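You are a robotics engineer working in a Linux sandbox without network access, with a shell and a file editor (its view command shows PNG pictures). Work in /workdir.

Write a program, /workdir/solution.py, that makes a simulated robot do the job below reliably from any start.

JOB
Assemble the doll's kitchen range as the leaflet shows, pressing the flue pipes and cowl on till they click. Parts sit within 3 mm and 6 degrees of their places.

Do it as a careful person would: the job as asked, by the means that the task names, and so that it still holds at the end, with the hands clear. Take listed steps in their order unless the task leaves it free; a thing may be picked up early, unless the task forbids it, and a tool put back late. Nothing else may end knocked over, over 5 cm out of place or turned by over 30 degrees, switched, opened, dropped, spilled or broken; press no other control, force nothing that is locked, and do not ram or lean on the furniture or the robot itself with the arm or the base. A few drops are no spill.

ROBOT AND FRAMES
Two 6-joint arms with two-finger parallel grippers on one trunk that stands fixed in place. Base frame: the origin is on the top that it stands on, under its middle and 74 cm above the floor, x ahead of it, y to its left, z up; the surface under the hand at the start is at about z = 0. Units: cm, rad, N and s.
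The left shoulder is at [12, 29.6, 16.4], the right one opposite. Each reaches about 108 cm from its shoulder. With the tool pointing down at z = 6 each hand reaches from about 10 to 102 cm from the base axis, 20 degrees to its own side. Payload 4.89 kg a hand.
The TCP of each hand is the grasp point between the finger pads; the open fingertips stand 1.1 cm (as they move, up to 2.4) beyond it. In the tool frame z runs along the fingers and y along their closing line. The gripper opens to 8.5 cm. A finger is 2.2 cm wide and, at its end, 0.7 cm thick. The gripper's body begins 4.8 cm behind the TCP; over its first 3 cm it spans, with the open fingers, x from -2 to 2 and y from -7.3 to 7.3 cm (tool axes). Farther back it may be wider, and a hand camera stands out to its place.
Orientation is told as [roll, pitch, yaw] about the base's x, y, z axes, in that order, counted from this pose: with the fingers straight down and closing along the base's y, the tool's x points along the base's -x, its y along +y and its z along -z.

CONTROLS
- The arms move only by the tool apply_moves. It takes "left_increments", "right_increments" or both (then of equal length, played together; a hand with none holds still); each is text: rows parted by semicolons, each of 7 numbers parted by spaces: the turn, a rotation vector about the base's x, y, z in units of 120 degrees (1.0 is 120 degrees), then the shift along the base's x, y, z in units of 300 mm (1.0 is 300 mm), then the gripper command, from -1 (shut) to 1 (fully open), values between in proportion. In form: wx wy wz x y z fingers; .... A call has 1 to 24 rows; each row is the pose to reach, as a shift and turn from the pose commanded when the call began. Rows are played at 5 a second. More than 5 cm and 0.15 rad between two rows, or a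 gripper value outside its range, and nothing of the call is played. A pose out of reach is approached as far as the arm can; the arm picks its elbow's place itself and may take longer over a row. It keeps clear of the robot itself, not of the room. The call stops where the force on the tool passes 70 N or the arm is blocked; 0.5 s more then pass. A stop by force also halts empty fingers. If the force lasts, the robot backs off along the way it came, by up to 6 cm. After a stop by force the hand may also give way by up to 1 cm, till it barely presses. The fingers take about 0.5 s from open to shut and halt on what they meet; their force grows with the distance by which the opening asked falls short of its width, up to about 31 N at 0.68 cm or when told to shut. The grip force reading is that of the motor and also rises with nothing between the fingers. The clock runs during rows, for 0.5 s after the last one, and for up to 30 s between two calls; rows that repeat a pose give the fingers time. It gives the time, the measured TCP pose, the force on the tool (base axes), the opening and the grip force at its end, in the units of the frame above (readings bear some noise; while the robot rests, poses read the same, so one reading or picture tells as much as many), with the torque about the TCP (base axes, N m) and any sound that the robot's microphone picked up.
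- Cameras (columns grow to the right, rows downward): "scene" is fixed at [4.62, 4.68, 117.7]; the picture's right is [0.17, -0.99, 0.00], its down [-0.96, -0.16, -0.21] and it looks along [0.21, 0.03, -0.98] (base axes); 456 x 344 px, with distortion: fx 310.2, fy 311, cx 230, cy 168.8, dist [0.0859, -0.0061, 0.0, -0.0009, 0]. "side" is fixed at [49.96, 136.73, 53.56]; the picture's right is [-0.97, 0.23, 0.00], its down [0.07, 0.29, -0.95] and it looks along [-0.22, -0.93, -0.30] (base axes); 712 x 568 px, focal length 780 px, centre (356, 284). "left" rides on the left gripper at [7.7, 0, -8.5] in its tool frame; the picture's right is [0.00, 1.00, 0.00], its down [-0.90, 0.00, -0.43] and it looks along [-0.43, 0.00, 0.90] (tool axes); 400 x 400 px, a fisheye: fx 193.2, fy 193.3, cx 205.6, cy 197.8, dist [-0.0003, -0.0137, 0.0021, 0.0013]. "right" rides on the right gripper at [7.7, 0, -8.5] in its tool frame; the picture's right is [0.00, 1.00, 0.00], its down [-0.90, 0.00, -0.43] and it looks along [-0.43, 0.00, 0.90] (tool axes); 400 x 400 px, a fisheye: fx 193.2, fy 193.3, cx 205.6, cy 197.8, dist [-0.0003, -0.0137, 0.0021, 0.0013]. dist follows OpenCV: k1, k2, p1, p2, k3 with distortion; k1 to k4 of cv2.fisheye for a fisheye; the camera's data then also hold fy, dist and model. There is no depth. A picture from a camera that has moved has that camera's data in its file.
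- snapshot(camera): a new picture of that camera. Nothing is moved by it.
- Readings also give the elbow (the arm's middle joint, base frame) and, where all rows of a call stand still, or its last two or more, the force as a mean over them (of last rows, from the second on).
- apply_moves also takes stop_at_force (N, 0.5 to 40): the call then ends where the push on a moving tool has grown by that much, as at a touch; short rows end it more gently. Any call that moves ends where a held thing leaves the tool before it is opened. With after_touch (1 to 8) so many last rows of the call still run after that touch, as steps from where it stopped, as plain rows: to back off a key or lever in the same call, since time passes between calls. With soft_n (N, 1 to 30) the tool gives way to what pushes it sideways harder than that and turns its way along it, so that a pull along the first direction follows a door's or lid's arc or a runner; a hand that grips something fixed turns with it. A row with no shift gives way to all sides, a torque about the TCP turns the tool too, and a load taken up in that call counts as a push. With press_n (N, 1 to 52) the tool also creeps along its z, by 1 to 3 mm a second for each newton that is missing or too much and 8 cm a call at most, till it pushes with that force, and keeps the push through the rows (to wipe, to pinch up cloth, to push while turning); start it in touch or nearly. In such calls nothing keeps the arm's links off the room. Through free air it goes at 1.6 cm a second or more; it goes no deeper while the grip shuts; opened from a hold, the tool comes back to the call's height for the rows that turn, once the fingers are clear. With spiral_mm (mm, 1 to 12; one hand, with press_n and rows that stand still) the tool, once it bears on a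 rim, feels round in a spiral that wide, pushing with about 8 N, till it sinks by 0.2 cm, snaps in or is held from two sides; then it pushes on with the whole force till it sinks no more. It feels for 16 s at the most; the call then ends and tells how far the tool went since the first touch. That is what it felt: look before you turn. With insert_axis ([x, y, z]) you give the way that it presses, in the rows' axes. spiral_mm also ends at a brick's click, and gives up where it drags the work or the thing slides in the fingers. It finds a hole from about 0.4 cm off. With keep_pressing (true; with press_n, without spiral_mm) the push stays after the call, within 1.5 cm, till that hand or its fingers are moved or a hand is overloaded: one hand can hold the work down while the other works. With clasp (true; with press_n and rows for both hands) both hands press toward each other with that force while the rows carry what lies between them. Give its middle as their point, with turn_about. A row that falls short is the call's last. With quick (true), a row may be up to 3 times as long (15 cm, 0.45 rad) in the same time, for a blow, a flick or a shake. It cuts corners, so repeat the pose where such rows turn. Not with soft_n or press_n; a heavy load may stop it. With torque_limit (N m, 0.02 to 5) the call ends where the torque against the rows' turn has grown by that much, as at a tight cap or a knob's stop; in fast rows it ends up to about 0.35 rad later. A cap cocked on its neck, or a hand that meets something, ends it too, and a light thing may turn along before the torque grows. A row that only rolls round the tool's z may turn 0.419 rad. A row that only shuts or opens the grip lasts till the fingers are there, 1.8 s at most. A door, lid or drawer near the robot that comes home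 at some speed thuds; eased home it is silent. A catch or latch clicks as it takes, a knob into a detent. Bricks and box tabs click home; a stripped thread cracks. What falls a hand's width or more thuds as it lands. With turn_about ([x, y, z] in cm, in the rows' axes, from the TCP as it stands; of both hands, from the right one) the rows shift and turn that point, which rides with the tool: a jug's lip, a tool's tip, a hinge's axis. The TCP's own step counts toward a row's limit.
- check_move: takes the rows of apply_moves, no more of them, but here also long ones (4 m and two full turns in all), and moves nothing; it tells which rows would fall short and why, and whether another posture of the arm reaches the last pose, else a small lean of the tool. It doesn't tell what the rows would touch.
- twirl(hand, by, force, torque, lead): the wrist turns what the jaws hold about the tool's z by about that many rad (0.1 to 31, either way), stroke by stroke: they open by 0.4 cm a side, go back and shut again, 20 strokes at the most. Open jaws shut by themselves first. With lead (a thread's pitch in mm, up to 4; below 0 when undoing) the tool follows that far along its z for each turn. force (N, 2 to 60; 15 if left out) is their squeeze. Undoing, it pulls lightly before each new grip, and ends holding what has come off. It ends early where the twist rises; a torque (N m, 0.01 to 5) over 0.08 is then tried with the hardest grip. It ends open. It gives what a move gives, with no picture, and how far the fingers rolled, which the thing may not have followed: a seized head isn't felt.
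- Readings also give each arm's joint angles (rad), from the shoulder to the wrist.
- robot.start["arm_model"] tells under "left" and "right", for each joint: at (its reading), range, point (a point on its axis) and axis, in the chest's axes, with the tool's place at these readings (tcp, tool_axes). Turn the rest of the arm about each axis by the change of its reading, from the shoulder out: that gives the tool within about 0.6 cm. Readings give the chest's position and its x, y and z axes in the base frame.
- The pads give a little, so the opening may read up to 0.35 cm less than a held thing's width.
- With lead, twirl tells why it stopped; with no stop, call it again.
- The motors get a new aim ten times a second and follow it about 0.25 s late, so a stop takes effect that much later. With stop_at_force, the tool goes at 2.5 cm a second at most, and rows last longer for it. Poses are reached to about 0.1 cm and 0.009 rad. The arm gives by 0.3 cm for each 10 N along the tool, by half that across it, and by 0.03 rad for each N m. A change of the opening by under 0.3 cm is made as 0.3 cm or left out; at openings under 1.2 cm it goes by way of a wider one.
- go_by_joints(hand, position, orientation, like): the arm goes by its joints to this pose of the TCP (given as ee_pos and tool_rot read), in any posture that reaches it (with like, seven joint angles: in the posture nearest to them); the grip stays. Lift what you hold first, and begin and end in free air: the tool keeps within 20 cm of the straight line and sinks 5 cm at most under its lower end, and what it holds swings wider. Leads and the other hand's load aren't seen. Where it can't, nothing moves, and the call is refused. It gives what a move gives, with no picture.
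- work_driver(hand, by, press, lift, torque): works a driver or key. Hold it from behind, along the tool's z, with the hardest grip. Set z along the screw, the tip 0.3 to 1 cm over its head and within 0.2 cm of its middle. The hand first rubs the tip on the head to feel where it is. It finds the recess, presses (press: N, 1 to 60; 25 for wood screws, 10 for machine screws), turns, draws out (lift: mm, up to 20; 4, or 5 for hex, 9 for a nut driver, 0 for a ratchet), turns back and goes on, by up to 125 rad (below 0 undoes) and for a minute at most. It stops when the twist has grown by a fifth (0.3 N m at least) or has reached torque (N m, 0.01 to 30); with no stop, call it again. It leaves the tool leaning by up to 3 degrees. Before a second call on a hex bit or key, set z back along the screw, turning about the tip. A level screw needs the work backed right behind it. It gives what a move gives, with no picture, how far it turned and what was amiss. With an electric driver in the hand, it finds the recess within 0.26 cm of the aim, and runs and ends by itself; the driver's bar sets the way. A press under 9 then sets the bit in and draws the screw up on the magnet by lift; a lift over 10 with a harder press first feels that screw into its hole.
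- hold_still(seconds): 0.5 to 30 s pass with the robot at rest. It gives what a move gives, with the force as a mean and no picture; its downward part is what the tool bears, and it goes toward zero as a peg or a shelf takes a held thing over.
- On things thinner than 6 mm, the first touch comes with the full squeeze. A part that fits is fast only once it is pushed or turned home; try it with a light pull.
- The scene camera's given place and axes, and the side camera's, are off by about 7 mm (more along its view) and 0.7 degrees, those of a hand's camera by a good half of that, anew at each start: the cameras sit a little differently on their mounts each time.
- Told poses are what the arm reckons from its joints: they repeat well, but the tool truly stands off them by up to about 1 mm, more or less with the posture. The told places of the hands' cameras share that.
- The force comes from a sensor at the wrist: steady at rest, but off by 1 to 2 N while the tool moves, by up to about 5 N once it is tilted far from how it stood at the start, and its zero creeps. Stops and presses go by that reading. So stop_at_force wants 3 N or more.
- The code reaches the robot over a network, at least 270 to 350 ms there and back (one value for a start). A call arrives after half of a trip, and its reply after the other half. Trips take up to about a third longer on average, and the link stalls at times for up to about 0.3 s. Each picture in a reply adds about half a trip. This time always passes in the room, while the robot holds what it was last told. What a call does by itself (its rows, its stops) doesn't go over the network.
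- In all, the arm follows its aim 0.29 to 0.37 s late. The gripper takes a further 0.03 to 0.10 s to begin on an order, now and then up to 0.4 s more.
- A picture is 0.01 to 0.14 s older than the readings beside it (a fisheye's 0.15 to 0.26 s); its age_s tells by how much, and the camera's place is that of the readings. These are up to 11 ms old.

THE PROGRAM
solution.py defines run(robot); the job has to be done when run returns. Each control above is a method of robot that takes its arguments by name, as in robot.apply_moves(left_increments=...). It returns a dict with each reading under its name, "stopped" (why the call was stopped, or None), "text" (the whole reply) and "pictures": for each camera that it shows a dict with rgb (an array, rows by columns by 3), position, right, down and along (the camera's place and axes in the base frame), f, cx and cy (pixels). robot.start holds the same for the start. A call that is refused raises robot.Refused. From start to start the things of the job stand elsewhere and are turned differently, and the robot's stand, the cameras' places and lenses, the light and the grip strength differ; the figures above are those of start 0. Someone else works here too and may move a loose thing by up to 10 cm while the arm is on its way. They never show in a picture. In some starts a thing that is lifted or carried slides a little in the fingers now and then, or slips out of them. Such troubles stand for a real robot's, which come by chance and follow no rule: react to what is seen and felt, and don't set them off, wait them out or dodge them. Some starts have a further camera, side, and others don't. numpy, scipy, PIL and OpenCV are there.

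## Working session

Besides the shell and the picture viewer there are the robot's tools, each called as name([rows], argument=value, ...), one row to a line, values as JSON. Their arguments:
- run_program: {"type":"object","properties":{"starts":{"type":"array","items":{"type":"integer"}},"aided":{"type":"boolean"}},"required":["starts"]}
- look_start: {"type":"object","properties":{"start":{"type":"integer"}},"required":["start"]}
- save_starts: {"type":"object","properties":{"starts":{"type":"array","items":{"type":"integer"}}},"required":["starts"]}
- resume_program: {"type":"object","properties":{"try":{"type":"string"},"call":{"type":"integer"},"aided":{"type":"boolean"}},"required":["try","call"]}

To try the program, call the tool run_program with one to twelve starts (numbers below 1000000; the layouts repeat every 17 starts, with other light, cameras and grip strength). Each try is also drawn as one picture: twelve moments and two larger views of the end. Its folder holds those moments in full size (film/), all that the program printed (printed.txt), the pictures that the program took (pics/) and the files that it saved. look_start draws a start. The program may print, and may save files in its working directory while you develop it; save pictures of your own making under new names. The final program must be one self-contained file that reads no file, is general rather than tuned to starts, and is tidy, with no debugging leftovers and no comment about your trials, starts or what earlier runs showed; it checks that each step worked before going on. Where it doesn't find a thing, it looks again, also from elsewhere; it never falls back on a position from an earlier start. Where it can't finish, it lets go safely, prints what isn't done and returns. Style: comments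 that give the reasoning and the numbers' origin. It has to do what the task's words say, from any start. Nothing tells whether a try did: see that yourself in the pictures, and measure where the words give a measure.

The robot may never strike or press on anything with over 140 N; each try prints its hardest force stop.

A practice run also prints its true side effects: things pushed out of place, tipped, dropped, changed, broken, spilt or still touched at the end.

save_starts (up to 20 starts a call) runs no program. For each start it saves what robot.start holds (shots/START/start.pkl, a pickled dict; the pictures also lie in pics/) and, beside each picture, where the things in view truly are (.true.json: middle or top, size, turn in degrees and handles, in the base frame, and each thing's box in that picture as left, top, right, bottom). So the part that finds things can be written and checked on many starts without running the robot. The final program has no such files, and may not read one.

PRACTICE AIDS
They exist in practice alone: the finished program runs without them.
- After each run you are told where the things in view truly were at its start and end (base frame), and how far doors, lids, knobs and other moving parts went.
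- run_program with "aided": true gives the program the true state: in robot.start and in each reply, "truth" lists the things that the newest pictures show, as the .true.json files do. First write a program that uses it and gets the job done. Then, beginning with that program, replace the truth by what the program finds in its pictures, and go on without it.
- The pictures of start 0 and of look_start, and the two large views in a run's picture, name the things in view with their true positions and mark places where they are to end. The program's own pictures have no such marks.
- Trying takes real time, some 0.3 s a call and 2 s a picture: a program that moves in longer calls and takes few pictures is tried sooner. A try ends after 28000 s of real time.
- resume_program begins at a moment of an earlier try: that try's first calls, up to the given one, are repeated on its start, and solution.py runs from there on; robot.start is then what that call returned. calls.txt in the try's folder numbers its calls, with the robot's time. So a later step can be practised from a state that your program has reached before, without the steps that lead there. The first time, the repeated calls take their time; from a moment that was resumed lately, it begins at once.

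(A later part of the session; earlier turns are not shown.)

```bash
cd /workdir && cat src/10_maths.py src/20_shapes.py src/30_models.py
```

```text
import itertools
from dataclasses import dataclass, replace
from functools import cached_property, lru_cache

import cv2
import numpy as np
from scipy import ndimage
from scipy.optimize import linear_sum_assignment
from scipy.spatial import ConvexHull
from scipy.spatial.transform import Rotation

# --------------------------------------------------------------------------
# Rigid motions. Lengths are in cm, poses are 4 x 4 matrices.
# --------------------------------------------------------------------------

X, Y, Z = np.eye(3)
DOWN = np.diag([-1.0, 1.0, -1.0])  # tool axes at roll = pitch = yaw = 0


def unit(v):
    v = np.asarray(v, float)
    return v / np.maximum(np.linalg.norm(v, axis=-1, keepdims=True), 1e-12)


def cross(u, v):
    return np.array([u[1] * v[2] - u[2] * v[1], u[2] * v[0] - u[0] * v[2], u[0] * v[1] - u[1] * v[0]])


def turn(vector):
    """Rotation matrix of a rotation vector in rad."""
    return cv2.Rodrigues(np.asarray(vector, float))[0]


def about(axis, degrees):
    return turn(unit(axis) * np.radians(degrees))


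def turn_vector(matrix):
    return Rotation.from_matrix(matrix[:3, :3]).as_rotvec()


def pose(position=(0, 0, 0), rotation=np.eye(3)):
    matrix = np.eye(4)
    matrix[:3, :3], matrix[:3, 3] = rotation, position
    return matrix


def inverse(a):
    return pose(-a[:3, :3].T @ a[:3, 3], a[:3, :3].T)


def apply(a, points):
    return np.asarray(points, float) @ a[:3, :3].T + a[:3, 3]


def shifted(a, shift):
    return pose(a[:3, 3] + shift, a[:3, :3])


def turned(a, rotation, centre):
    """Pose a, turned about a point that is given in the outer frame."""
    return pose(centre + rotation @ (a[:3, 3] - centre), rotation @ a[:3, :3])


def gap(a, b):
    """Distance in cm and angle in degrees between two poses."""
    cosine = (np.trace(a[:3, :3].T @ b[:3, :3]) - 1) / 2
    return np.linalg.norm(a[:3, 3] - b[:3, 3]), np.degrees(np.arccos(np.clip(cosine, -1, 1)))


def between(a, b, share):
    rotation = turn(share * turn_vector(b[:3, :3] @ a[:3, :3].T)) @ a[:3, :3]
    return pose(a[:3, 3] + share * (b[:3, 3] - a[:3, 3]), rotation)


def twist(a, b, centre):
    """The shift of a point and the turn about it that take pose a to pose b."""
    return np.concatenate([apply(b, centre) - apply(a, centre), turn_vector(b[:3, :3] @ a[:3, :3].T)])


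def twisted(a, change, centre):
    return shifted(turned(a, turn(change[3:]), apply(a, centre)), change[:3])


def angle(u, v):
    return np.degrees(np.arccos(np.clip(unit(u) @ unit(v), -1, 1)))


def swing(u, v):
    """The shortest rotation that takes direction u to direction v."""
    axis = cross(u, v)
    return about(axis if np.linalg.norm(axis) > 1e-9 else cross(u, [0.6, 0.8, 0.1]), angle(u, v))


# --------------------------------------------------------------------------
# Shapes: unions of boxes and cones, less holes. They give the edges that a
# camera would see, the colour along each ray and the distance to a point.
# --------------------------------------------------------------------------

class Box:
    def __init__(self, xs, ys, zs, paint, at=np.eye(4)):
        corners = np.sort(np.array([xs, ys, zs], float), axis=1)
        self.at = at @ pose(corners.mean(axis=1))
        self.half = (corners[:, 1] - corners[:, 0]) / 2
        self.paint = paint

    def span(self, eye, rays):
        """Where the rays enter and leave the solid."""
        rays = np.where(np.abs(rays) < 1e-9, 1e-9, rays)
        middle, reach = -eye / rays, self.half / np.abs(rays)
        near, far = middle - reach, middle + reach
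        return (np.maximum(np.maximum(near[:, 0], near[:, 1]), near[:, 2]),
                np.minimum(np.minimum(far[:, 0], far[:, 1]), far[:, 2]))

    def normals(self, points):
        return np.eye(3)[np.argmax(np.abs(points) - self.half, axis=1)] * np.sign(points)

    def distance(self, points):
        out = np.abs(points) - self.half
        return np.linalg.norm(np.maximum(out, 0), axis=-1) + np.minimum(out.max(axis=-1), 0)

    def creases(self, step):
        points, tangents = [], []
        for axis in range(3):
            along = spread(self.half[axis], step)
            for signs in itertools.product((-1, 1), repeat=2):
                line = np.tile(np.insert(signs, axis, 0) * self.half, (len(along), 1))
                line[:, axis] = along
                points.append(line)
                tangents.append(np.tile(np.eye(3)[axis], (len(along), 1)))
        return np.vstack(points), np.vstack(tangents)

    def limbs(self, eye, step):
        return np.zeros((0, 3)), np.zeros((0, 3))


class Cone:
    def __init__(self, zs, radii, paint, at=np.eye(4)):
        self.at = at @ pose([0, 0, (zs[0] + zs[1]) / 2])
        self.radius = (radii[0] + radii[1]) / 2
        self.slope = (radii[1] - radii[0]) / (zs[1] - zs[0])
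        self.half = np.array([max(radii), max(radii), abs(zs[1] - zs[0]) / 2])
        self.paint = paint

    def span(self, eye, rays):
        rise = np.where(np.abs(rays[:, 2]) < 1e-9, 1e-9, rays[:, 2])
        middle, reach = -eye[2] / rise, self.half[2] / np.abs(rise)
        radius, growth = self.radius + self.slope * eye[2], self.slope * rise
        a = rays[:, 0] ** 2 + rays[:, 1] ** 2 - growth ** 2 + 1e-12
        b = rays[:, :2] @ eye[:2] - radius * growth
        square = b ** 2 - a * (eye[:2] @ eye[:2] - radius ** 2)
        root = np.sqrt(np.maximum(square, 0)) / np.abs(a)
        first, second = -b / a - root, -b / a + root
        # A ray that is steeper than the cone's side stays in it to one end.
        near = np.where(a > 0, first, np.where(growth > 0, second, -np.inf))
        far = np.where(a > 0, second, np.where(growth > 0, np.inf, first))
        far = np.where((square < 0) & (a > 0), -np.inf, far)
        return np.maximum(near, middle - reach), np.minimum(far, middle + reach)

    def outside(self, points):
        side = np.hypot(points[..., 0], points[..., 1]) - self.radius - self.slope * points[..., 2]
        return side / np.hypot(1, self.slope), np.abs(points[..., 2]) - self.half[2]

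    def normals(self, points):
        side, end = self.outside(points)
        outward = unit(unit(points * [1, 1, 0]) - self.slope * Z)
        return np.where((side > end)[:, None], outward, np.sign(points[:, 2:]) * Z)

    def distance(self, points):
        side, end = self.outside(points)
        return np.hypot(np.maximum(side, 0), np.maximum(end, 0)) + np.minimum(np.maximum(side, end), 0)

    def creases(self, step):
        points, tangents = [], []
        for z in (-self.half[2], self.half[2]):
            radius = self.radius + self.slope * z
            angles = spread(np.pi, step / max(radius, step))
            ring = np.column_stack([np.cos(angles), np.sin(angles), 0 * angles])
            points.append(radius * ring + z * Z)
            tangents.append(np.cross(Z, ring))
        return np.vstack(points), np.vstack(tangents)

    def limbs(self, eye, step):
        """The two lines along which the side turns away from the eye."""
        cosine = (self.radius + self.slope * eye[2]) / max(np.hypot(eye[0], eye[1]), 1e-9)
        z = spread(self.half[2], step / np.hypot(1, self.slope))[:, None]
        points, tangents = [], []
        for sign in (-1, 1):
            bearing = np.arctan2(eye[1], eye[0]) + sign * np.arccos(np.clip(cosine, -1, 1))
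            outward = np.array([np.cos(bearing), np.sin(bearing), 0])
            points.append((self.radius + self.slope * z) * outward + z * Z)
            tangents.append(np.tile(unit(self.slope * outward + Z), (len(z), 1)))
        return np.vstack(points), np.vstack(tangents)


def spread(half, step):
    """Evenly spaced values in -half..half, about a step apart."""
    count = max(1, int(2 * half / step + 0.487))
    return ((np.arange(count) + 0.5) / count * 2 - 1) * half


def lathe(profile, paint, at=np.eye(4)):
    """Cones through a list of (height, radius) about the z axis."""
    return [Cone((a[0], b[0]), (a[1], b[1]), paint, at)
            for a, b in zip(profile, profile[1:]) if b[0] != a[0]]


def wire(points, radius, paint):
    """Rods from point to point."""
    points = np.array(points, float)
    return [Cone((0, np.linalg.norm(b - a)), (radius, radius), paint, pose(a, swing(Z, b - a)))
            for a, b in zip(points, points[1:])]


class Shape:
    def __init__(self, solids, holes=(), step=0.16):
        self.solids, self.holes, self.step = list(solids), list(holes), step
        self.members = self.solids + self.holes
        self.into = [inverse(s.at) for s in self.members]
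        self.paints = np.array([s.paint for s in self.members])
        creases = [s.creases(step) for s in self.members]
        self.points = np.vstack([apply(s.at, c[0]) for s, c in zip(self.members, creases)])
        self.tangents = np.vstack([c[1] @ s.at[:3, :3].T for s, c in zip(self.members, creases)])
        self.skin = self.points[np.abs(self.distance(self.points)) < 0.005]
        self.low, self.high = self.skin.min(axis=0), self.skin.max(axis=0)
        self.centre = (self.low + self.high) / 2
        self.radius = np.linalg.norm(self.skin - self.centre, axis=1).max() + step

    def distance(self, points):
        each = [s.distance(apply(into, points)) for s, into in zip(self.members, self.into)]
        result = np.min(each[:len(self.solids)], axis=0)
        for hole in each[len(self.solids):]:
            result = np.maximum(result, -hole)
        return result

    def edges(self, eye):
        points, tangents = [self.points], [self.tangents]
        for solid, into in zip(self.members, self.into):
            if isinstance(solid, Cone):
                p, t = solid.limbs(apply(into, eye), self.step)
                points.append(apply(solid.at, p))
                tangents.append(t @ solid.at[:3, :3].T)
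        return np.vstack(points), np.vstack(tangents)

    def cast(self, eye, rays):
        """Depth of the first hit along each unit ray, and the member hit."""
        spans = [s.span(apply(into, eye), rays @ s.at[:3, :3]) for s, into in zip(self.members, self.into)]
        count = len(self.solids)
        near, far = np.array([s[0] for s in spans[:count]]), np.array([s[1] for s in spans[:count]])
        member = np.repeat(np.arange(count)[:, None], len(rays), axis=1)
        for index, (enter, leave) in enumerate(spans[count:], count):
            within = (near > enter) & (near < leave)
            near, member = np.where(within, leave, near), np.where(within, index, member)
        near = np.where((near < far) & (near > 0), near, np.inf)
        first, columns = np.argmin(near, axis=0), np.arange(len(rays))
        return near[first, columns], member[first, columns]

    def normals(self, points, member):
        result = np.zeros_like(points)
        for index in np.unique(member):
            solid, chosen = self.members[index], member == index
            sign = 1 if index < len(self.solids) else -1
            result[chosen] = sign * solid.normals(apply(self.into[index], points[chosen])) @ solid.at[:3, :3].T
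        return result
# --------------------------------------------------------------------------
# The kit and the workplace, as measured in the hand cameras' pictures.
# The range's frame: origin under the middle of its body on the board's top,
# x to its back, y to the left (the fire box's side), z up.
# --------------------------------------------------------------------------

BOARD_TOP = 0.9
FLOOR, LEDGE, WALL_TOP, HOB_TOP = 2.8, 4.6, 8.4, 9.0  # heights in the range
FIRE_Y, OVEN_Y, INSIDE_X, GROOVE_X = 3.7, -2.4, 0.24, -2.41  # middles in the range
HOLE_X, HOLE_Y, FLUE_X = -0.71, 4.1, 2.14  # places on the hob
FORWARD = about(Y, -90)  # takes z to the range's front


def range_shape():
    tall = (FLOOR, WALL_TOP)
    solids = [Box((-6.2, 4.3), (-9, 9), (0, 1.17), "slate"),
              Box((-2.8, 2.8), (-6.2, 6.2), (2.4, FLOOR), "green"),
              Box((-4.2, -2.8), (1.75, 5.7), (2.4, FLOOR), "green"),  # apron
              Box((-2.8, -2.02), (1.5, 5.9), (4.35, LEDGE), "green"),  # sill
              Box((2.5, 2.8), (-6.2, 6.2), tall, "green")]
    solids += [Box((-2.8, 2.8), ys, tall, "green") for ys in ((-6.2, -5.9), (1.1, 1.5), (5.9, 6.2))]
    for ys in ((-5.9, -5.5), (0.7, 1.1), (1.5, 1.9), (5.5, 5.9)):  # lips of the grooves
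        solids += [Box(xs, ys, tall, "green") for xs in ((-2.8, -2.62), (-2.2, -2.02))]
    solids += [Box((-2.02, 2.5), ys, (FLOOR, LEDGE), "black") for ys in ((1.5, 1.9), (5.5, 5.9))]
    rim = pose([INSIDE_X, OVEN_Y, FLOOR])
    for s in (-1, 1):
        solids += [Box((1.25 * s, 1.65 * s), (-2.57, 2.57), (0, 0.3), "black", rim),
                   Box((-1.25, 1.25), (2.17 * s, 2.57 * s), (0, 0.3), "black", rim)]
    return Shape(solids, step=0.2)


RANGE = range_shape()
BOARD = Shape([Box((-7.7, 24.3), (-39, 39), (-BOARD_TOP, 0), "board")], step=1.0)
# Two slotted holders and two pegs are fixed on the board.
FIXTURES = [Shape([Box((4.0, 5.7), (20.3, 25.9), (0, 1.2), "wood")],
                  [Box((4.64, 5.06), (20.9, 25.3), (0, 1.203), "wood")]),
            Shape([Box((11.37, 13.23), (21, 29.05), (0, 1.2), "wood")],
                  [Box((12.08, 12.52), (21.5, 28.55), (0, 1.203), "wood")]),
            *(Shape([Cone((0, 0.85), (0.42, 0.42), "wood", pose([4.8, y, 0]))]) for y in (-22.5, -29.5))]
# The leaflet leans back by 36 degrees behind the board; this is the room it may take.
LEAFLET = Shape([Box((0, 20), (-32, 27), (0, 34), "paper", pose([24.3, 0, -BOARD_TOP], about(Y, 36)))], step=4)
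# In the base frame: the walls, the shelf over the table's back, and the feet of the mast and the arms.
ROOM = Shape([Box((72, 90), (-80, 100), (0, 120), "wall"), Box((-60, 90), (-80, -61.5), (0, 120), "wall"),
              Box((45, 90), (-80, 100), (68, 120), "wall")], step=20)
MAST = Shape([Cone((0, 4.8), (5.3, 5.3), "robot"), Cone((4.8, 9), (4.6, 3.4), "robot"),
              Box((-7, 7), (-2.8, 2.8), (8.5, 12), "robot")], step=0.5)
FEET = [Shape([Cone((0, 3), (8.3, 8.3), "robot", pose([6, y, 0]))], step=0.5) for y in (-42, 42)]


# Where a pinch's middle may lie on the pad, from its end and from its middle line, and what that costs.
BITES = ((0.8, 0, 0), (0.55, 0, 0.3), (0.55, 0.5, 0.6), (0.55, -0.5, 0.6), (0.3, 0, 1), (0.35, 0.75, 1.3), (0.35, -0.75, 1.3))


@dataclass
class Pinch:
    """Two opposite faces that the pads can take: their middle, the closing
    line and the width. Round or sloping faces let the pads climb off."""
    point: tuple
    axis: np.ndarray
    width: float
    room: float = 1.0  # how much wider the jaws open on their way to it
    cost: float = 0.0
    bites: tuple = BITES
    short: float = 0.0  # the fingers are in the way for so much of the way in
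    sink: float = 0.0  # they feel so much farther for the ground before they shut


@dataclass(eq=False)
class Part:
    name: str
    shape: Shape
    seat: tuple  # where the middle of its underside ends, in the range
    order: int  # in how many turns about its z it looks the same
    pinches: list
    travel: float  # the straight way in, from where it first comes close
    play: float  # how far it may be off to the side on that way
    wires: list = ()  # thin handles on a round body; only they tell how it is turned
    out: tuple = (0, 0, 1)  # the way in, reversed
    tipped: tuple = (0, 0)  # degrees and height at which it is let go, where no finger fits behind it
    clicks: bool = False
    push: tuple = None  # where the shut fingertips are when they push it home

    def __post_init__(self):
        self.turns = [pose(rotation=about(Z, 360 * i / self.order)) for i in range(self.order)]
        self.plain = replace(self, order=ROUND, wires=()) if self.wires else self
        if self.wires:
            self.shape = Shape(self.shape.solids + self.wires, self.shape.holes)

    def let_go(self, pinch):
        """The pose in the range at which the fingers leave it."""
        degrees, height = self.tipped
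        at = turned(np.eye(4), about(Y, -degrees), self.shape.low * X)
        return shifted(at, np.add(self.seat, height * Z + pinch.short * np.array(self.out)))


ROUND = 24


def knob(at, scale):
    profile = [(0, 0.16), (0.43, 0.16), (0.43, 0.4), (0.9, 0.4), (1.03, 0.24)]
    return lathe(np.array(profile) * scale, "brass", pose(at, FORWARD))


def door(name, width, height, knob_y, seat, slope):
    """Face down, a door lies on its knob and one side edge, at a slope. Level jaws then
    take the low edge with the pad's corner, and stay beside the door's upper half."""
    shape = Shape([Box((-0.15, 0.15), (-width / 2, width / 2), (0, height), "cream"),
                   *knob((-0.15, knob_y, height / 2), (1, 1))])
    ahead, across = about(Z, -slope)[:, :2].T  # what is up and what is level, face down
    middle = width / 2 * np.sin(np.radians(slope)) + 0.15
    pinches = [Pinch((0, 0, height - 0.3), X, 0.3, 1.4),  # by its faces, where it stands
               Pinch((-0.8, knob_y, height / 2), Y, 0.8, 1.2, 1.0, short=height - 1.3),  # by its knob, where it lies face up
               Pinch(ahead * (0.29 - middle) + (height - 0.5) * Z, across, width * across[1] + 0.3 * abs(across[0]), 0.9, 2.0,
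                     ((0.05, 1.05, 0), (0.05, -1.05, 0)), 2.3, 0.4)]
    return Part(name, shape, seat, 1, pinches, height, 0.06, push=(0, 0, height))


def pipe(name, length, paint, height):
    profile = [(0, 0.82), (0.72, 0.82), (0.72, 0.75), (length - 0.3, 0.75), (length - 0.3, 0.81), (length, 0.81)]
    shape = Shape(lathe(profile, paint) + pin(pose([0, 0, length])), [Cone((-0.003, 1), (0.52, 0.52), paint)])
    pinches = [Pinch((0, 0, z), Y, 1.5, 1.0, abs(z - 0.6 * length) / 3) for z in np.arange(length - 0.9, 0.8, -0.9)]
    return Part(name, shape, (FLUE_X, 0, height), ROUND, pinches, 1.0, 0.15, clicks=True, push=(0, 0, length + 0.96))


def pin(at):
    return lathe([(0, 0.48), (0.72, 0.48), (0.96, 0.31)], "silver", at)


def kit():
    bars = [Box((c - 0.2, c + 0.2), (-1.8, 1.8), (0, 0.3), "black", pose(rotation=about(Z, a)))
            for c in (-0.96, 0, 0.96) for a in (0, 90)]
    walls = [Box((1.8, 2.1), (-2.1, 2.1), (0, 1.3), "black", pose(rotation=about(Z, a))) for a in range(0, 360, 90)]
    tin = [Box((-1, 1), (-1.5, 1.5), (1.37, 1.92), "loaf"), Box((-0.64, 0.64), (-1.87, 1.87), (1.37, 1.92), "loaf"),
           Box((-1.15, 1.15), (-2.07, 2.07), (0, 1.37), "silver")]
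    pan = Shape([Box((0, 5.1), (-1.55, 1.55), (0, 0.3), "black"), Box((-0.23, 0), (-1.72, 1.72), (0, 1.78), "cream"),
                 *(Box(xs, (-1.55, 1.55), (0, 1.3), "black") for xs in ((0, 0.3), (4.8, 5.1))),
                 *(Box((0, 5.1), (1.26 * s, 1.55 * s), (0, 1.3), "black") for s in (-1, 1)),
                 *knob((-0.23, 0, 0.87), (1.32, 1.17))])
    hob = Shape([Box((-2.9, 2.9), (-6.6, 6.6), (0.47, 1.07), "black"), *pin(pose([FLUE_X, 0, 1.07])),
                 *(Box((-1.88, 2.4), (5.5 * s, 5.78 * s), (0, 0.47), "black") for s in (-1, 1))],
                [Cone((0.467, 1.073), (1.3, 1.3), "black", pose([HOLE_X, HOLE_Y * s, 0])) for s in (-1, 0, 1)])
    cowl = Shape(lathe([(0, 0.81), (1.2, 0.81), (1.2, 1.15), (1.38, 1.15), (2.08, 0.18)], "black"),
                 [Cone((-0.003, 1), (0.52, 0.52), "black")])
    pot = Shape(lathe([(0, 1.1), (0.4, 1.1), (0.4, 1.4), (0.6, 1.55), (2.6, 1.55)], "copper"),
                [Cone((0.7, 2.603), (1.35, 1.35), "lining")])
    handle = np.array([(-0.39, 1.55, 2.19), (-0.39, 1.88, 2.19), (0.39, 1.88, 2.19), (0.39, 1.55, 2.19)])
    cover = lathe([(0, 1.08), (0.4, 1.08), (0.4, 1.55), (0.62, 1.55), (0.72, 0.37), (1.23, 0.37),
                   (1.23, 0.6), (2.0, 0.6), (2.15, 0.42)], "silver")
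    lid = (lathe([(0, 1.2), (0.5, 1.2), (0.5, 1.55), (0.7, 1.55), (1.08, 0.3)], "copper")
           + lathe([(1.08, 0.3), (1.28, 0.3), (1.28, 0.49), (1.9, 0.49)], "black"))
    kettle = lathe([(0, 1.05), (0.35, 1.05), (0.35, 1.35), (0.85, 1.57), (1.73, 1.57), (2.33, 1.29), (2.75, 0.2)], "blue")
    spout = wire([(0, -1.55, 1.4), (0, -2.02, 1.82), (0, -2.19, 2.43)], 0.17, "blue")
    bow = wire([(0, 1.1 * np.cos(a), 2.4 + 1.51 * np.sin(a)) for a in np.linspace(0, np.pi, 7)], 0.14, "black")
    return [  # in the leaflet's order; within a step, the oven door and the pot go first, to have room for the fingers
        Part("grate", Shape(bars + walls), (INSIDE_X, FIRE_Y, LEDGE), 4,
             [Pinch((-1.95, 0, 1.0), X, 0.3, 1.0), Pinch((0, 0, 0.65), X, 4.2, 1.0, 2.0)], 3.8, 0.1),
        Part("loaf tin", Shape(tin), (INSIDE_X, OVEN_Y, FLOOR), 2,
             [Pinch((0, 0, 1.15), X, 2.3), Pinch((0, 0, 0.9), Y, 4.14, 1.0, 1.0)], 6.0, 0.1, tipped=(20, 0.03)),
        Part("coal", Shape(lathe([(0, 1.62), (0.92, 1.62), (1.36, 1.3), (1.7, 0.72)], "coal")),
             (INSIDE_X, FIRE_Y, LEDGE + 0.3), ROUND, [Pinch((0, 0, 0.8), X, 3.2)], 3.0, 0.2, tipped=(25, 0.9)),
        Part("ash pan", pan, (-2.8, FIRE_Y, FLOOR), 1,
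             [Pinch((-0.12, 0, 1.2), Y, 3.44, short=1.9), Pinch((-1.2, 0, 0.87), Y, 0.93, 1.2, 1.0, short=0.8),
              Pinch((3.8, 0, 0.95), Y, 3.1, 0.8, 0.5), *(Pinch((2.5, y, 1.0), Y, 0.3, 1.0, 1.0) for y in (-1.4, 1.4))],
             5.1, 0.2, out=(-1, 0, 0), push=(-2.7, 0, 0.45)),
        door("oven door", 6.85, 5.58, -2.35, (GROOVE_X, OVEN_Y, FLOOR), 10.4),
        door("fire door", 4.26, 3.78, -1.2, (GROOVE_X, FIRE_Y, LEDGE), 18.5),
        Part("hob", hob, (0, 0, WALL_TOP - 0.47), 1, [Pinch((0, 0, 0.85), X, 5.8)], 0.5, 0.1),
        pipe("long pipe", 5.2, "black", HOB_TOP),
        pipe("brass pipe", 2.76, "brass", HOB_TOP + 5.2),
        Part("cowl", cowl, (FLUE_X, 0, HOB_TOP + 7.96), ROUND, [Pinch((0, 0, 1.28), Y, 2.3)], 1.0, 0.15,
             clicks=True, push=(0, 0, 2.08)),
        Part("pot", pot, (HOLE_X, 0, HOB_TOP - 0.4), 2,
             [Pinch((0, 0, 1.9), Y, 3.1, 1.5), *(Pinch((0, 0, 1.6), about(Z, a) @ X, 3.1, 1.0, 1.0) for a in (-25, 0, 25))], 0.5, 0.15,
             wire(handle, 0.06, "brass") + wire(handle * [1, -1, 1], 0.06, "brass")),
        Part("cover", Shape(cover), (HOLE_X, HOLE_Y, HOB_TOP - 0.4), ROUND, [Pinch((0, 0, 1.65), Y, 1.2)], 0.5, 0.15),
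        Part("kettle", Shape(kettle), (HOLE_X, -HOLE_Y, HOB_TOP - 0.4), 1,
             [Pinch((0, 0, 1.4), X, 3.15), *(Pinch((0, 0, 1.4), about(Z, a) @ X, 3.15, 1.0, 0.3) for a in (-30, 30))],
             0.5, 0.15, spout + bow),
        Part("lid", Shape(lid), (HOLE_X, 0, HOB_TOP + 1.7), ROUND, [Pinch((0, 0, 1.62), Y, 0.98)], 0.5, 0.12),
    ]
```

```bash
cd /workdir && cat src/40_robot.py src/50_space.py src/55_world.py
```

```text
# --------------------------------------------------------------------------
# The robot: its hands, its arms and the calls that move them.
# --------------------------------------------------------------------------

class Trouble(Exception):
    """A step went wrong in a way that a new look and a new try may mend."""


WIDE = 8.52  # the jaws' full opening
MOUNT = pose([7.68, 0, -8.45], np.array([[0, 1, 0], [-0.9028, 0, -0.43], [-0.43, 0, 0.9028]]).T)


def finger_tip(opening):
    """How far the fingertips stand beyond the TCP: they swing on links of 5.75 cm."""
    return np.sqrt(5.749 ** 2 - (opening / 2 - 0.57) ** 2) - 3.3


def finger_links(opening):
    """The three links behind the finger on the +y side, as ends in (y, z), and their half width in x."""
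    h, joint = opening / 2, finger_tip(opening) - 4.45
    elbow = (h + 2.35, joint - 0.35)
    return [((h + 1.3, joint + 0.25), elbow, 1.3), ((1.27, -7.8), (h + 0.75, joint), 1.95),
            ((h + 2.5, joint - 0.65), (5.5 + 0.17 * h, -6.35 - 0.55 * h), 1.3)]


@lru_cache(maxsize=None)
def hand_shape(opening):
    """The hand in its tool frame. The steps on a finger's back were found by touch."""
    solids = [Box((-2, 2), (-3.6, 3.6), (-7.8, -4.8), "robot"), Cone((-16, -7.8), (4.2, 4.2), "robot"),
              Box((-5.6, -3), (-2, 2), (-11, -7), "robot"), Box((-1.4, 1.4), (-1.4, 1.4), (-2.7, -0.1), "robot", MOUNT)]
    for side in (np.eye(4), pose(rotation=about(Z, 180))):
        tip = side @ pose([0, opening / 2, finger_tip(opening)])
        solids += [Box((-1.1, 1.1), (0, 0.68), (-3.75, 0), "robot", tip),
                   Box((-0.75, 0.75), (0.68, 1.08), (-3.9, -0.55), "robot", tip),
                   Box((-0.75, 0.75), (1.08, 1.38), (-3.9, -0.85), "robot", tip)]
        for a, b, half in finger_links(opening):
            a, b = np.array([0, *a]), np.array([0, *b])
            solids.append(Box((-half, half), (-0.55, 0.55), (-0.45, np.linalg.norm(b - a) + 0.45), "robot",
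                              side @ pose(a, about(X, np.degrees(np.arctan2(a[1] - b[1], b[2] - a[2]))))))
    return Shape(solids, step=0.25)


def beads(a, b, count, radius):
    """A row of balls, each as x, y, z and radius."""
    share = np.linspace(0, 1, count)[:, None]
    return np.column_stack([np.asarray(a) * (1 - share) + np.asarray(b) * share, np.full(count, radius)])


def moved_balls(a, balls):
    return np.column_stack([apply(a, balls[:, :3]), balls[:, 3]])


@lru_cache(maxsize=None)
def hand_balls(opening):
    """A rougher and slightly larger hand, for ways through the air."""
    h, tip = opening / 2, finger_tip(opening)
    balls = [beads((0, 0, -8.5), (0, 0, -14), 3, 4.0), beads((-4.3, 0, -8), (-4.3, 0, -10), 2, 2.0),
             beads((8.2, 0, -9.6), (5.5, 0, -10.8), 2, 2.1)]
    for s, x in itertools.product((-1, 1), (-0.55, 0.55)):
        balls.append(beads((x, s * (h + 0.55), tip - 0.55), (x, s * (h + 0.7), tip - 3.3), 4, 0.8))
        balls += [beads((2 * x, s * a[0], a[1]), (2 * x, s * b[0], b[1]), 3, 0.9) for a, b, _ in finger_links(opening)]
    return np.vstack(balls)


def ball_gaps(a, b):
    """Least gap between balls a (..., n, 4) and balls b (..., m, 4)."""
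    squares = sum((a[..., :, None, i] - b[..., None, :, i]) ** 2 for i in range(3))
    return (np.sqrt(squares) - a[..., :, None, 3] - b[..., None, :, 3]).min(axis=(-1, -2))


# The camera mast as the controller keeps clear of it, found with check_move.
POLE = np.vstack([beads((0, 0, 1), (0, 0, 7), 3, 3.8), beads((0, 0, 9), (-15, 0, 82), 26, 2.2)])


class Kinematics:
    """Closed-form kinematics of one arm, in the posture that it starts in.
    The lengths are those between the axes of robot.start["arm_model"]."""

    UPPER, FORE, OFFSET, WRIST, TOOL, SHOULDER = 42.5, 39.2, 13.4, 10.0, 24.2, 13.8

    def __init__(self, name, start):
        model = start["arm_model"][name]
        self.side = 1.0 if name == "right" else -1.0
        self.base = np.array(start["chest position"]) + model["point"][0]
        self.limits = np.delete(np.array(model["range"]), 2, axis=0)
        self.limits[2, 0], self.limits[4] = 0.3, (0.35, np.pi - 0.35)  # away from the stretched elbow and wrist

    def bearings(self, heading):
        cosine, sine = np.cos(heading), np.sin(heading)
        return np.array([cosine, sine, 0]), self.side * np.array([-sine, cosine, 0])

    def chain(self, q):
        ahead, across = self.bearings(self.side * q[0])

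        def leaning(a):
            return np.sin(a) * ahead + np.cos(a) * Z

        elbow = self.base + self.UPPER * leaning(q[1])
        wrist = elbow + self.FORE * leaning(q[1] + q[2])
        link = leaning(q[1] + q[2] - q[3] + np.pi / 2)
        z = np.sin(q[4]) * leaning(q[1] + q[2] - q[3] + np.pi) + np.cos(q[4]) * across
        x = turn(self.side * q[5] * z) @ -link
        position = wrist + self.OFFSET * across + self.WRIST * link + self.TOOL * z
        return pose(position, np.column_stack([x, cross(z, x), z])), across, elbow, wrist, link

    def forward(self, q):
        return self.chain(q)[0]

    def balls(self, q):
        """The tool's pose and the arm as balls: 0-2 the foot, 3-14 the shoulder
        and upper arm, 15-27 the elbow and forearm, 28-38 the wrist."""
        tool, across, elbow, wrist, link = self.chain(q)
        base, z, second = self.base, tool[:3, 2], wrist + self.OFFSET * across
        third = second + self.WRIST * link
        return tool, np.vstack([
            beads(base - 14 * Z, base + 2 * Z, 3, 6.7), beads(base + 4 * across, base + 15.8 * across, 3, 6.0),
            beads(base + self.SHOULDER * across, elbow + self.SHOULDER * across, 9, 5.3),
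            beads(elbow + 2 * across, elbow + 15 * across, 3, 5.9), beads(elbow, wrist, 10, 4.3),
            beads(wrist - 2 * across, second - across, 4, 4.4), beads(second - link, third, 3, 4.6),
            beads(third - 2 * z, third + 9 * z, 4, 4.2)])

    def solve(self, tool, margin=0.05):
        """The joint angles of a pose, or None where it is out of reach."""
        s, z = self.side, tool[:3, 2]
        third = tool[:3, 3] - self.TOOL * z - self.base
        radius = np.hypot(third[0], third[1])
        if radius < self.OFFSET + 2:
            return None
        heading = np.arctan2(third[1], third[0]) - s * np.arcsin(self.OFFSET / radius)
        ahead, across = self.bearings(heading)
        link = s * unit(cross(z, across))
        wrist = third - self.WRIST * link
        out, up = wrist @ ahead, wrist[2]
        cosine = (out ** 2 + up ** 2 - self.UPPER ** 2 - self.FORE ** 2) / (2 * self.UPPER * self.FORE)
        if abs(cosine) > 0.995:
            return None
        bend = np.arccos(cosine)
        lean = np.arctan2(out, up) - np.arctan2(self.FORE * np.sin(bend), self.UPPER + self.FORE * cosine)
        pitch = lean + bend + np.pi / 2 - np.arctan2(link @ ahead, link[2])
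        pitch = (pitch - self.limits[3, 0]) % (2 * np.pi) + self.limits[3, 0]
        roll = s * np.arctan2(cross(-link, tool[:3, 0]) @ z, -link @ tool[:3, 0])
        q = np.array([s * heading, lean, bend, pitch, np.arccos(np.clip(z @ across, -1, 1)), roll])
        return q if np.all((q > self.limits[:, 0] + margin) & (q < self.limits[:, 1] - margin)) else None


class Arm:
    # Where an arm waits while the other works: the left turns its shoulder
    # away from the parts; the right has the wall beside it and can't.
    PARKED = {"left": (-2.6, -0.2, 1.6, 1.4, np.pi / 2, 0), "right": (-0.55, -0.3, 1.75, 1.45, np.pi / 2, 0)}

    def __init__(self, robot, name):
        self.robot, self.name = robot, name
        self.kinematics = Kinematics(name, robot.start)
        self.parked = self.kinematics.forward(self.PARKED[name])
        self.parked_balls = self.balls(self.parked, WIDE)
        self.mount = MOUNT  # the camera on the tool, until it is calibrated
        self.read(robot.start)
        self.aim = self.tool  # the commanded pose, which the rows count from
        self.opening = WIDE  # as commanded
        self.load = None  # the part in the jaws and its pose in the tool frame
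        self.other = None

    def read(self, reply):
        rotation = Rotation.from_euler("xyz", reply[self.name + "_tool_rot"]).as_matrix() @ DOWN
        self.tool = pose(reply[self.name + "_ee_pos"], rotation)
        self.width = reply[self.name + "_width"]
        self.force = np.array(reply[self.name + "_ft_force"])
        self.text = reply["text"]

    def balls(self, tool, opening):
        q = self.kinematics.solve(tool, margin=-0.1)
        return np.vstack([self.kinematics.balls(q)[1], moved_balls(tool, hand_balls(round(opening, 1)))])

    def self_clearance(self, balls):
        """Room that is left before the controller would hold the arm back, for balls
        (..., n, 4) of arm and hand. The margins are those that check_move shows."""
        moving, hand = balls[..., 6:, :], balls[..., 39:, :]
        return np.min([ball_gaps(moving, self.other.parked_balls[:39]) - 3.0, ball_gaps(moving, POLE) - 0.8,
                       ball_gaps(balls[..., 32:, :], balls[..., :15, :]) - 3.2,
                       ball_gaps(hand, balls[..., 18:27, :]) - 2.5], axis=0)

    def play(self, rows, **options):
        """Moves the tool through poses. Tells whether a touch stopped it."""
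        for first in range(0, len(rows), 24):
            chunk = rows[first:first + 24]
            numbers = [[*turn_vector(row[:3, :3] @ self.aim[:3, :3].T) / np.radians(120),
                        *(row[:3, 3] - self.aim[:3, 3]) / 30, 2 * self.opening / WIDE - 1] for row in chunk]
            text = "; ".join(" ".join(f"{value:.5f}" for value in row) for row in numbers)
            reply = self.robot.apply_moves(**{self.name + "_increments": text}, **options)
            self.read(reply)
            stopped, short = reply["stopped"], "out of reach" in self.text
            self.aim = self.tool if stopped or short else chunk[-1]
            if stopped and "stop_at_force" in options and "force on the tool changed" in stopped:
                return True
            if stopped or short and gap(self.tool, chunk[-1])[0] > 0.3:
                raise Trouble(stopped or f"the {self.name} arm fell short")
        return False

    def line(self, target, step=1.5, **options):
        """Goes straight to a pose; a last row at rest lets the arm catch up."""
        distance, degrees = gap(self.aim, target)
        count = int(max(1, np.ceil(distance / step), np.ceil(degrees / 6)))
        return self.play([between(self.aim, target, i / count) for i in range(1, count + 1)] + [target], **options)

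    def home_in(self, target, lead):
        """Comes to a pose over the last stretch `lead`. The joints stick and leave the tool up
        to 0.5 mm and 0.4 degrees off, so it moves on in steps, each aimed off by what was missing."""
        self.line(shifted(target, -lead))
        for share in (1, 2 / 3, 1 / 3):
            missing = twist(self.tool, shifted(target, -share * lead), np.zeros(3))
            self.play([twisted(shifted(self.aim, lead / 3), 0.7 * missing, np.zeros(3))] * 2)

    def feel(self, direction, distance, force=4, slow=(0, 0.6)):
        """Moves until it touches, and tells whether it did. A stop comes 0.3 s late, so on
        the first and last stretch that are to be slow, rows of 1 mm keep the overshoot at 5 N."""
        stops = [0.0]
        while stops[-1] < distance:
            stops.append(min(distance, stops[-1] + (0.1 if not slow[0] <= stops[-1] <= distance - slow[1] - 0.4 else 0.4)))
        return self.play([shifted(self.aim, direction * stop) for stop in stops[1:] + stops[-1:]], stop_at_force=force)

    def set_jaws(self, opening):
        self.opening = float(np.clip(opening, 0, WIDE))
        self.play([self.aim] * 2)


# --------------------------------------------------------------------------
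# Free space. An obstacle is a shape with its pose in the base frame.
# --------------------------------------------------------------------------

TABLE = Shape([Box((-10, 74), (-60, 75), (-5, 0), "table")], step=20)
CRUISE = 5.3  # above the tallest loose part, wherever someone may have put it


def distances(obstacles, points, reach):
    """Distance from points (n, 3) to the nearest obstacle, as far as a reach."""
    result = np.full(len(points), float(reach))
    for shape, at in obstacles:
        local = (points - at[:3, 3]) @ at[:3, :3]
        near = np.all((local > shape.low - reach) & (local < shape.high + reach), axis=1)
        if near.any():
            result[near] = np.minimum(result[near], shape.distance(local[near]))
    return result


def ball_clearance(obstacles, balls):
    """Least gap to the obstacles, for balls (..., n, 4)."""
    flat = balls.reshape(-1, 4)
    return (distances(obstacles, flat[:, :3], 8) - flat[:, 3]).reshape(balls.shape[:-1]).min(axis=-1)


def is_clear(obstacles, shape, at, margin):
    """Whether a shape keeps a margin from obstacles. Solids first meet with an
    edge of one of them, so the edges of each are tried against the other."""
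    skin, centre = apply(at, shape.skin), apply(at, shape.centre)
    for other, place in obstacles:
        local = apply(inverse(place), centre)
        if np.linalg.norm(local - np.clip(local, other.low, other.high)) > shape.radius + margin:
            continue
        if distances([(other, place)], skin, margin + 0.01).min() < margin:
            return False
        if distances([(shape, at)], apply(place, other.skin), margin + 0.01).min() < margin:
            return False
    return True


def can_stand(arm, tool, opening, obstacles):
    """Whether the arm reaches a pose, clear of the robot and with its links clear of the room."""
    if arm.kinematics.solve(tool) is None:
        return False
    balls = arm.balls(tool, opening)
    return arm.self_clearance(balls) > 0 and ball_clearance(obstacles, balls[6:39]) > 1.5


def load_balls(arm):
    """The held part as small balls in the tool frame."""
    if arm.load is None:
        return np.zeros((0, 4))
    part, held = arm.load
    points = apply(held, part.shape.skin[::max(1, len(part.shape.skin) // 40)])
    return np.column_stack([points, np.full(len(points), 0.3)])


def leg(arm, a, b):
    """Closely spaced poses from a to b: straight if only the height differs, else by the joints."""
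    qa, qb = arm.kinematics.solve(a, -0.1), arm.kinematics.solve(b, -0.1)
    if qa is None or qb is None:
        return None
    distance, degrees = gap(a, b)
    if degrees < 0.1 and np.linalg.norm(a[:2, 3] - b[:2, 3]) < 0.01:
        return [between(a, b, share) for share in np.linspace(0, 1, int(distance / 0.7) + 2)]
    count = int(max(distance / 0.7, np.abs(qb - qa).max() / 0.03, abs(qb[0] - qa[0]) / 0.015)) + 2
    return [a] + [arm.kinematics.forward(q) for q in np.linspace(qa, qb, count)[1:-1]] + [b]


def is_free_way(arm, poses, obstacles):
    """The arm lags and cuts corners, so it needs 1.5 cm of room; less only near ends that have less."""
    poses = poses[:-1:2] + poses[-1:]
    if any(arm.kinematics.solve(p, 0) is None for p in poses[1:]):
        return False
    load = load_balls(arm)
    balls = np.array([np.vstack([arm.balls(p, arm.width), moved_balls(p, load)]) for p in poses])
    moves = np.diff(balls[:, 39:, :3], axis=0)
    gone, flat = (np.insert(np.cumsum(np.linalg.norm(moves[..., :n], axis=2).max(axis=1)), 0, 0) for n in (3, 2))

    def keeps(clearance, margin, slope, rise):
        """The room that is asked for grows from each end, after a first rise."""
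        ramps = [clearance[end] + slope * np.maximum(abs(gone - gone[end]) - rise, abs(flat - flat[end])) for end in (0, -1)]
        return np.all(clearance >= np.minimum(margin, np.minimum(*ramps)) - 0.15)

    return (keeps((balls[:, 39:, 2] - balls[:, 39:, 3]).min(axis=1), CRUISE, 1.0, np.inf)
            and keeps(ball_clearance(obstacles, balls[:, 6:]), 1.5, 0.3, 6)
            and keeps(arm.self_clearance(balls[:, :len(balls[0]) - len(load)]), 0.5, 0, 0))


def rows_along(poses):
    """Rows within the limits of apply_moves, shorter towards both ends of a leg."""
    rows, last = [], poses[0]
    for here, following in zip(poses[1:], poses[2:]):
        to_end = min(gap(here, end)[0] + gap(here, end)[1] / 6 for end in (poses[0], poses[-1]))
        distance, degrees = gap(last, following)
        if distance > min(4.4, 1.8 + 0.7 * to_end) or degrees > 8.2:
            rows.append(here)
            last = here
    return rows + [poses[-1]]


def find_way(arm, target, obstacles):
    """Rows to a pose: over the lowest height that is free, else by a detour."""
    start, random = arm.aim, np.random.default_rng(0)
    for attempt in range(40):
        height = min(start[2, 3], target[2, 3]) + (0, 3, 6, 10, 14, 19)[attempt % 6]
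        stops = [start, *(shifted(end, Z * max(0, height - end[2, 3])) for end in (start, target)), target]
        if attempt >= 6:
            ends = [arm.kinematics.solve(p, -0.1) for p in stops[1:3]]
            if ends[0] is None or ends[1] is None:
                continue
            middle = arm.kinematics.forward((ends[0] + ends[1]) / 2)
            middle = pose([random.uniform(20, 40), middle[1, 3] + random.uniform(-15, 15), random.uniform(16, 30)],
                          swing(middle[:3, 2], -Z) @ middle[:3, :3])
            stops.insert(2, middle)
        legs = [leg(arm, a, b) for a, b in zip(stops, stops[1:]) if max(gap(a, b)) > 0.01]
        if None not in legs and (not legs or is_free_way(arm, sum(legs, []), obstacles)):
            return sum(map(rows_along, legs), []) + [target]
    return None


def viewpoints(arm, point, distance, toward, obstacles):
    """Poses from which the hand's camera sees a point, unhidden and above the
    fingers in its picture. Those from the given direction and near the hand come first."""
    q, options = arm.kinematics.solve(arm.aim, -0.1), []
    hiding = [thing for thing in obstacles if distances([thing], point[None], 2)[0] > 1.5]
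    slants = [np.eye(3)] + [about(Z, a) @ about(Y, b) for b in (15, 30, 45) for a in range(0, 360, 45)]
    for slant, roll, farther in itertools.product(slants, range(0, 360, 30), (0, 5, 12)):
        axes = swing(Z, toward) @ slant @ about(Z, roll) @ DOWN
        eye = point - (distance + farther) * axes[:, 2]
        tool = pose(eye - axes @ arm.mount[:3, 3], axes)
        joints = arm.kinematics.solve(tool, 0.1) if axes[2, 2] < -0.45 else None
        if joints is not None:
            cost = angle(-axes[:, 2], toward) / 10 + farther / 3 + 0.5 * np.abs(joints - q).sum()
            options.append((cost, eye, tool))
    for _, eye, tool in sorted(options, key=lambda option: option[0]):
        if not can_stand(arm, tool, WIDE, obstacles):
            continue
        balls = arm.balls(tool, arm.width)
        sight = beads(point + 2.5 * unit(eye - point), eye, 16, 0.7)
        if (arm.self_clearance(balls) > 1.5 and ball_clearance(obstacles, balls[39:]) > 1.2 and ball_clearance(hiding, sight) > 0
                and ball_gaps(sight, np.vstack([balls[:28], arm.other.parked_balls[:15], POLE[3:]])) > 0.5):
            yield tool


# --------------------------------------------------------------------------
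# What is known of where things are.
# --------------------------------------------------------------------------

@lru_cache(maxsize=None)
def rests(part):
    """The ways in which a part can lie on a flat top, as rotations, upright first.
    It lies steadily where no tilt of 12 degrees would lower its middle."""
    shape = part.shape
    cloud = np.random.default_rng(0).uniform(shape.low, shape.high, (20000, 3))
    hull = ConvexHull(shape.skin - cloud[shape.distance(cloud) < 0].mean(axis=0))
    tilted = np.array([about(Z, a) @ about(Y, 12) @ -Z for a in range(0, 360, 3)])
    found = []
    for *down, depth in sorted(hull.equations, key=lambda face: (face[2] > -0.999, -face[3])):
        if any(np.dot(down, t[:3, :3] @ rest[2]) < -0.9 for rest in found for t in part.turns):
            continue
        if part.order == ROUND:
            down = (np.hypot(*down[:2]), 0, down[2])
        rest = swing(down, -Z)
        if (tilted @ rest @ hull.points[hull.vertices].T).max(axis=1).min() > -depth - 0.003:
            found.append(rest)
    return found


def headings(part, rest):
    """A rest turned about the vertical, in steps that move the part's rim by about a centimetre."""
    span = 360 / part.order if abs(rest[2, 2]) > 0.99 else 360
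    return [about(Z, a) @ rest for a in np.linspace(0, span, int(span * part.shape.radius / 55) + 1, endpoint=False)]


class World:
    def __init__(self):
        self.range = None  # the range's pose; it is fixed on the board, but the board can slide
        self.loose = {}  # the parts that lie about, with their poses
        self.fitted = {}  # the parts in the range, with their poses in it

    def fixed(self):
        room = [(shape, np.eye(4)) for shape in (TABLE, ROOM, MAST, *FEET)]
        if self.range is None:
            return room
        return (room + [(shape, self.range) for shape in (BOARD, RANGE, LEAFLET, *FIXTURES)]
                + [(part.shape, self.range @ at) for part, at in self.fitted.items()])

    def things(self, *but):
        """Everything but the given shapes."""
        things = self.fixed() + [(part.shape, at) for part, at in self.loose.items()]
        return [thing for thing in things if thing[0] not in but]

    def ground(self, points):
        """Height of the table, board or plinth under each point."""
        heights = np.zeros(len(points))
        for box in (BOARD.solids[0], RANGE.solids[0]) if self.range is not None else ():
            at = self.range @ box.at
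            heights[np.all(np.abs(apply(inverse(at), points)[:, :2]) < box.half[:2], axis=1)] = at[2, 3] + box.half[2]
        return heights

    def laid(self, shape, rotation, point):
        """The pose of a shape that is let down at a point until it touches."""
        at = pose(point - rotation @ shape.centre, rotation)
        skin = apply(at, shape.skin)
        return shifted(at, Z * (self.ground(skin) - skin[:, 2]).max())

    def tilts(self, shape, point, step):
        """A part that lies across the edge of the board or plinth may lean away from it."""
        ring = np.array([about(Z, a) @ X for a in range(0, 360, 10)])
        heights = self.ground(point + shape.radius * ring)
        if np.ptp(heights) < 0.5:
            return [np.eye(3)]
        return [about(cross(heights @ ring, Z), a) for a in range(0, 52, step)]

    def leanings(self, shape, rotation, point):
        """The tilts at which it lies lowest there, as poses."""
        poses = [self.laid(shape, tilt @ rotation, point) for tilt in self.tilts(shape, point, 2)]
        heights = np.array([apply(at, shape.centre)[2] for at in poses])
        return [poses[i] for i in np.flatnonzero(heights == ndimage.minimum_filter1d(heights, 9))]
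```

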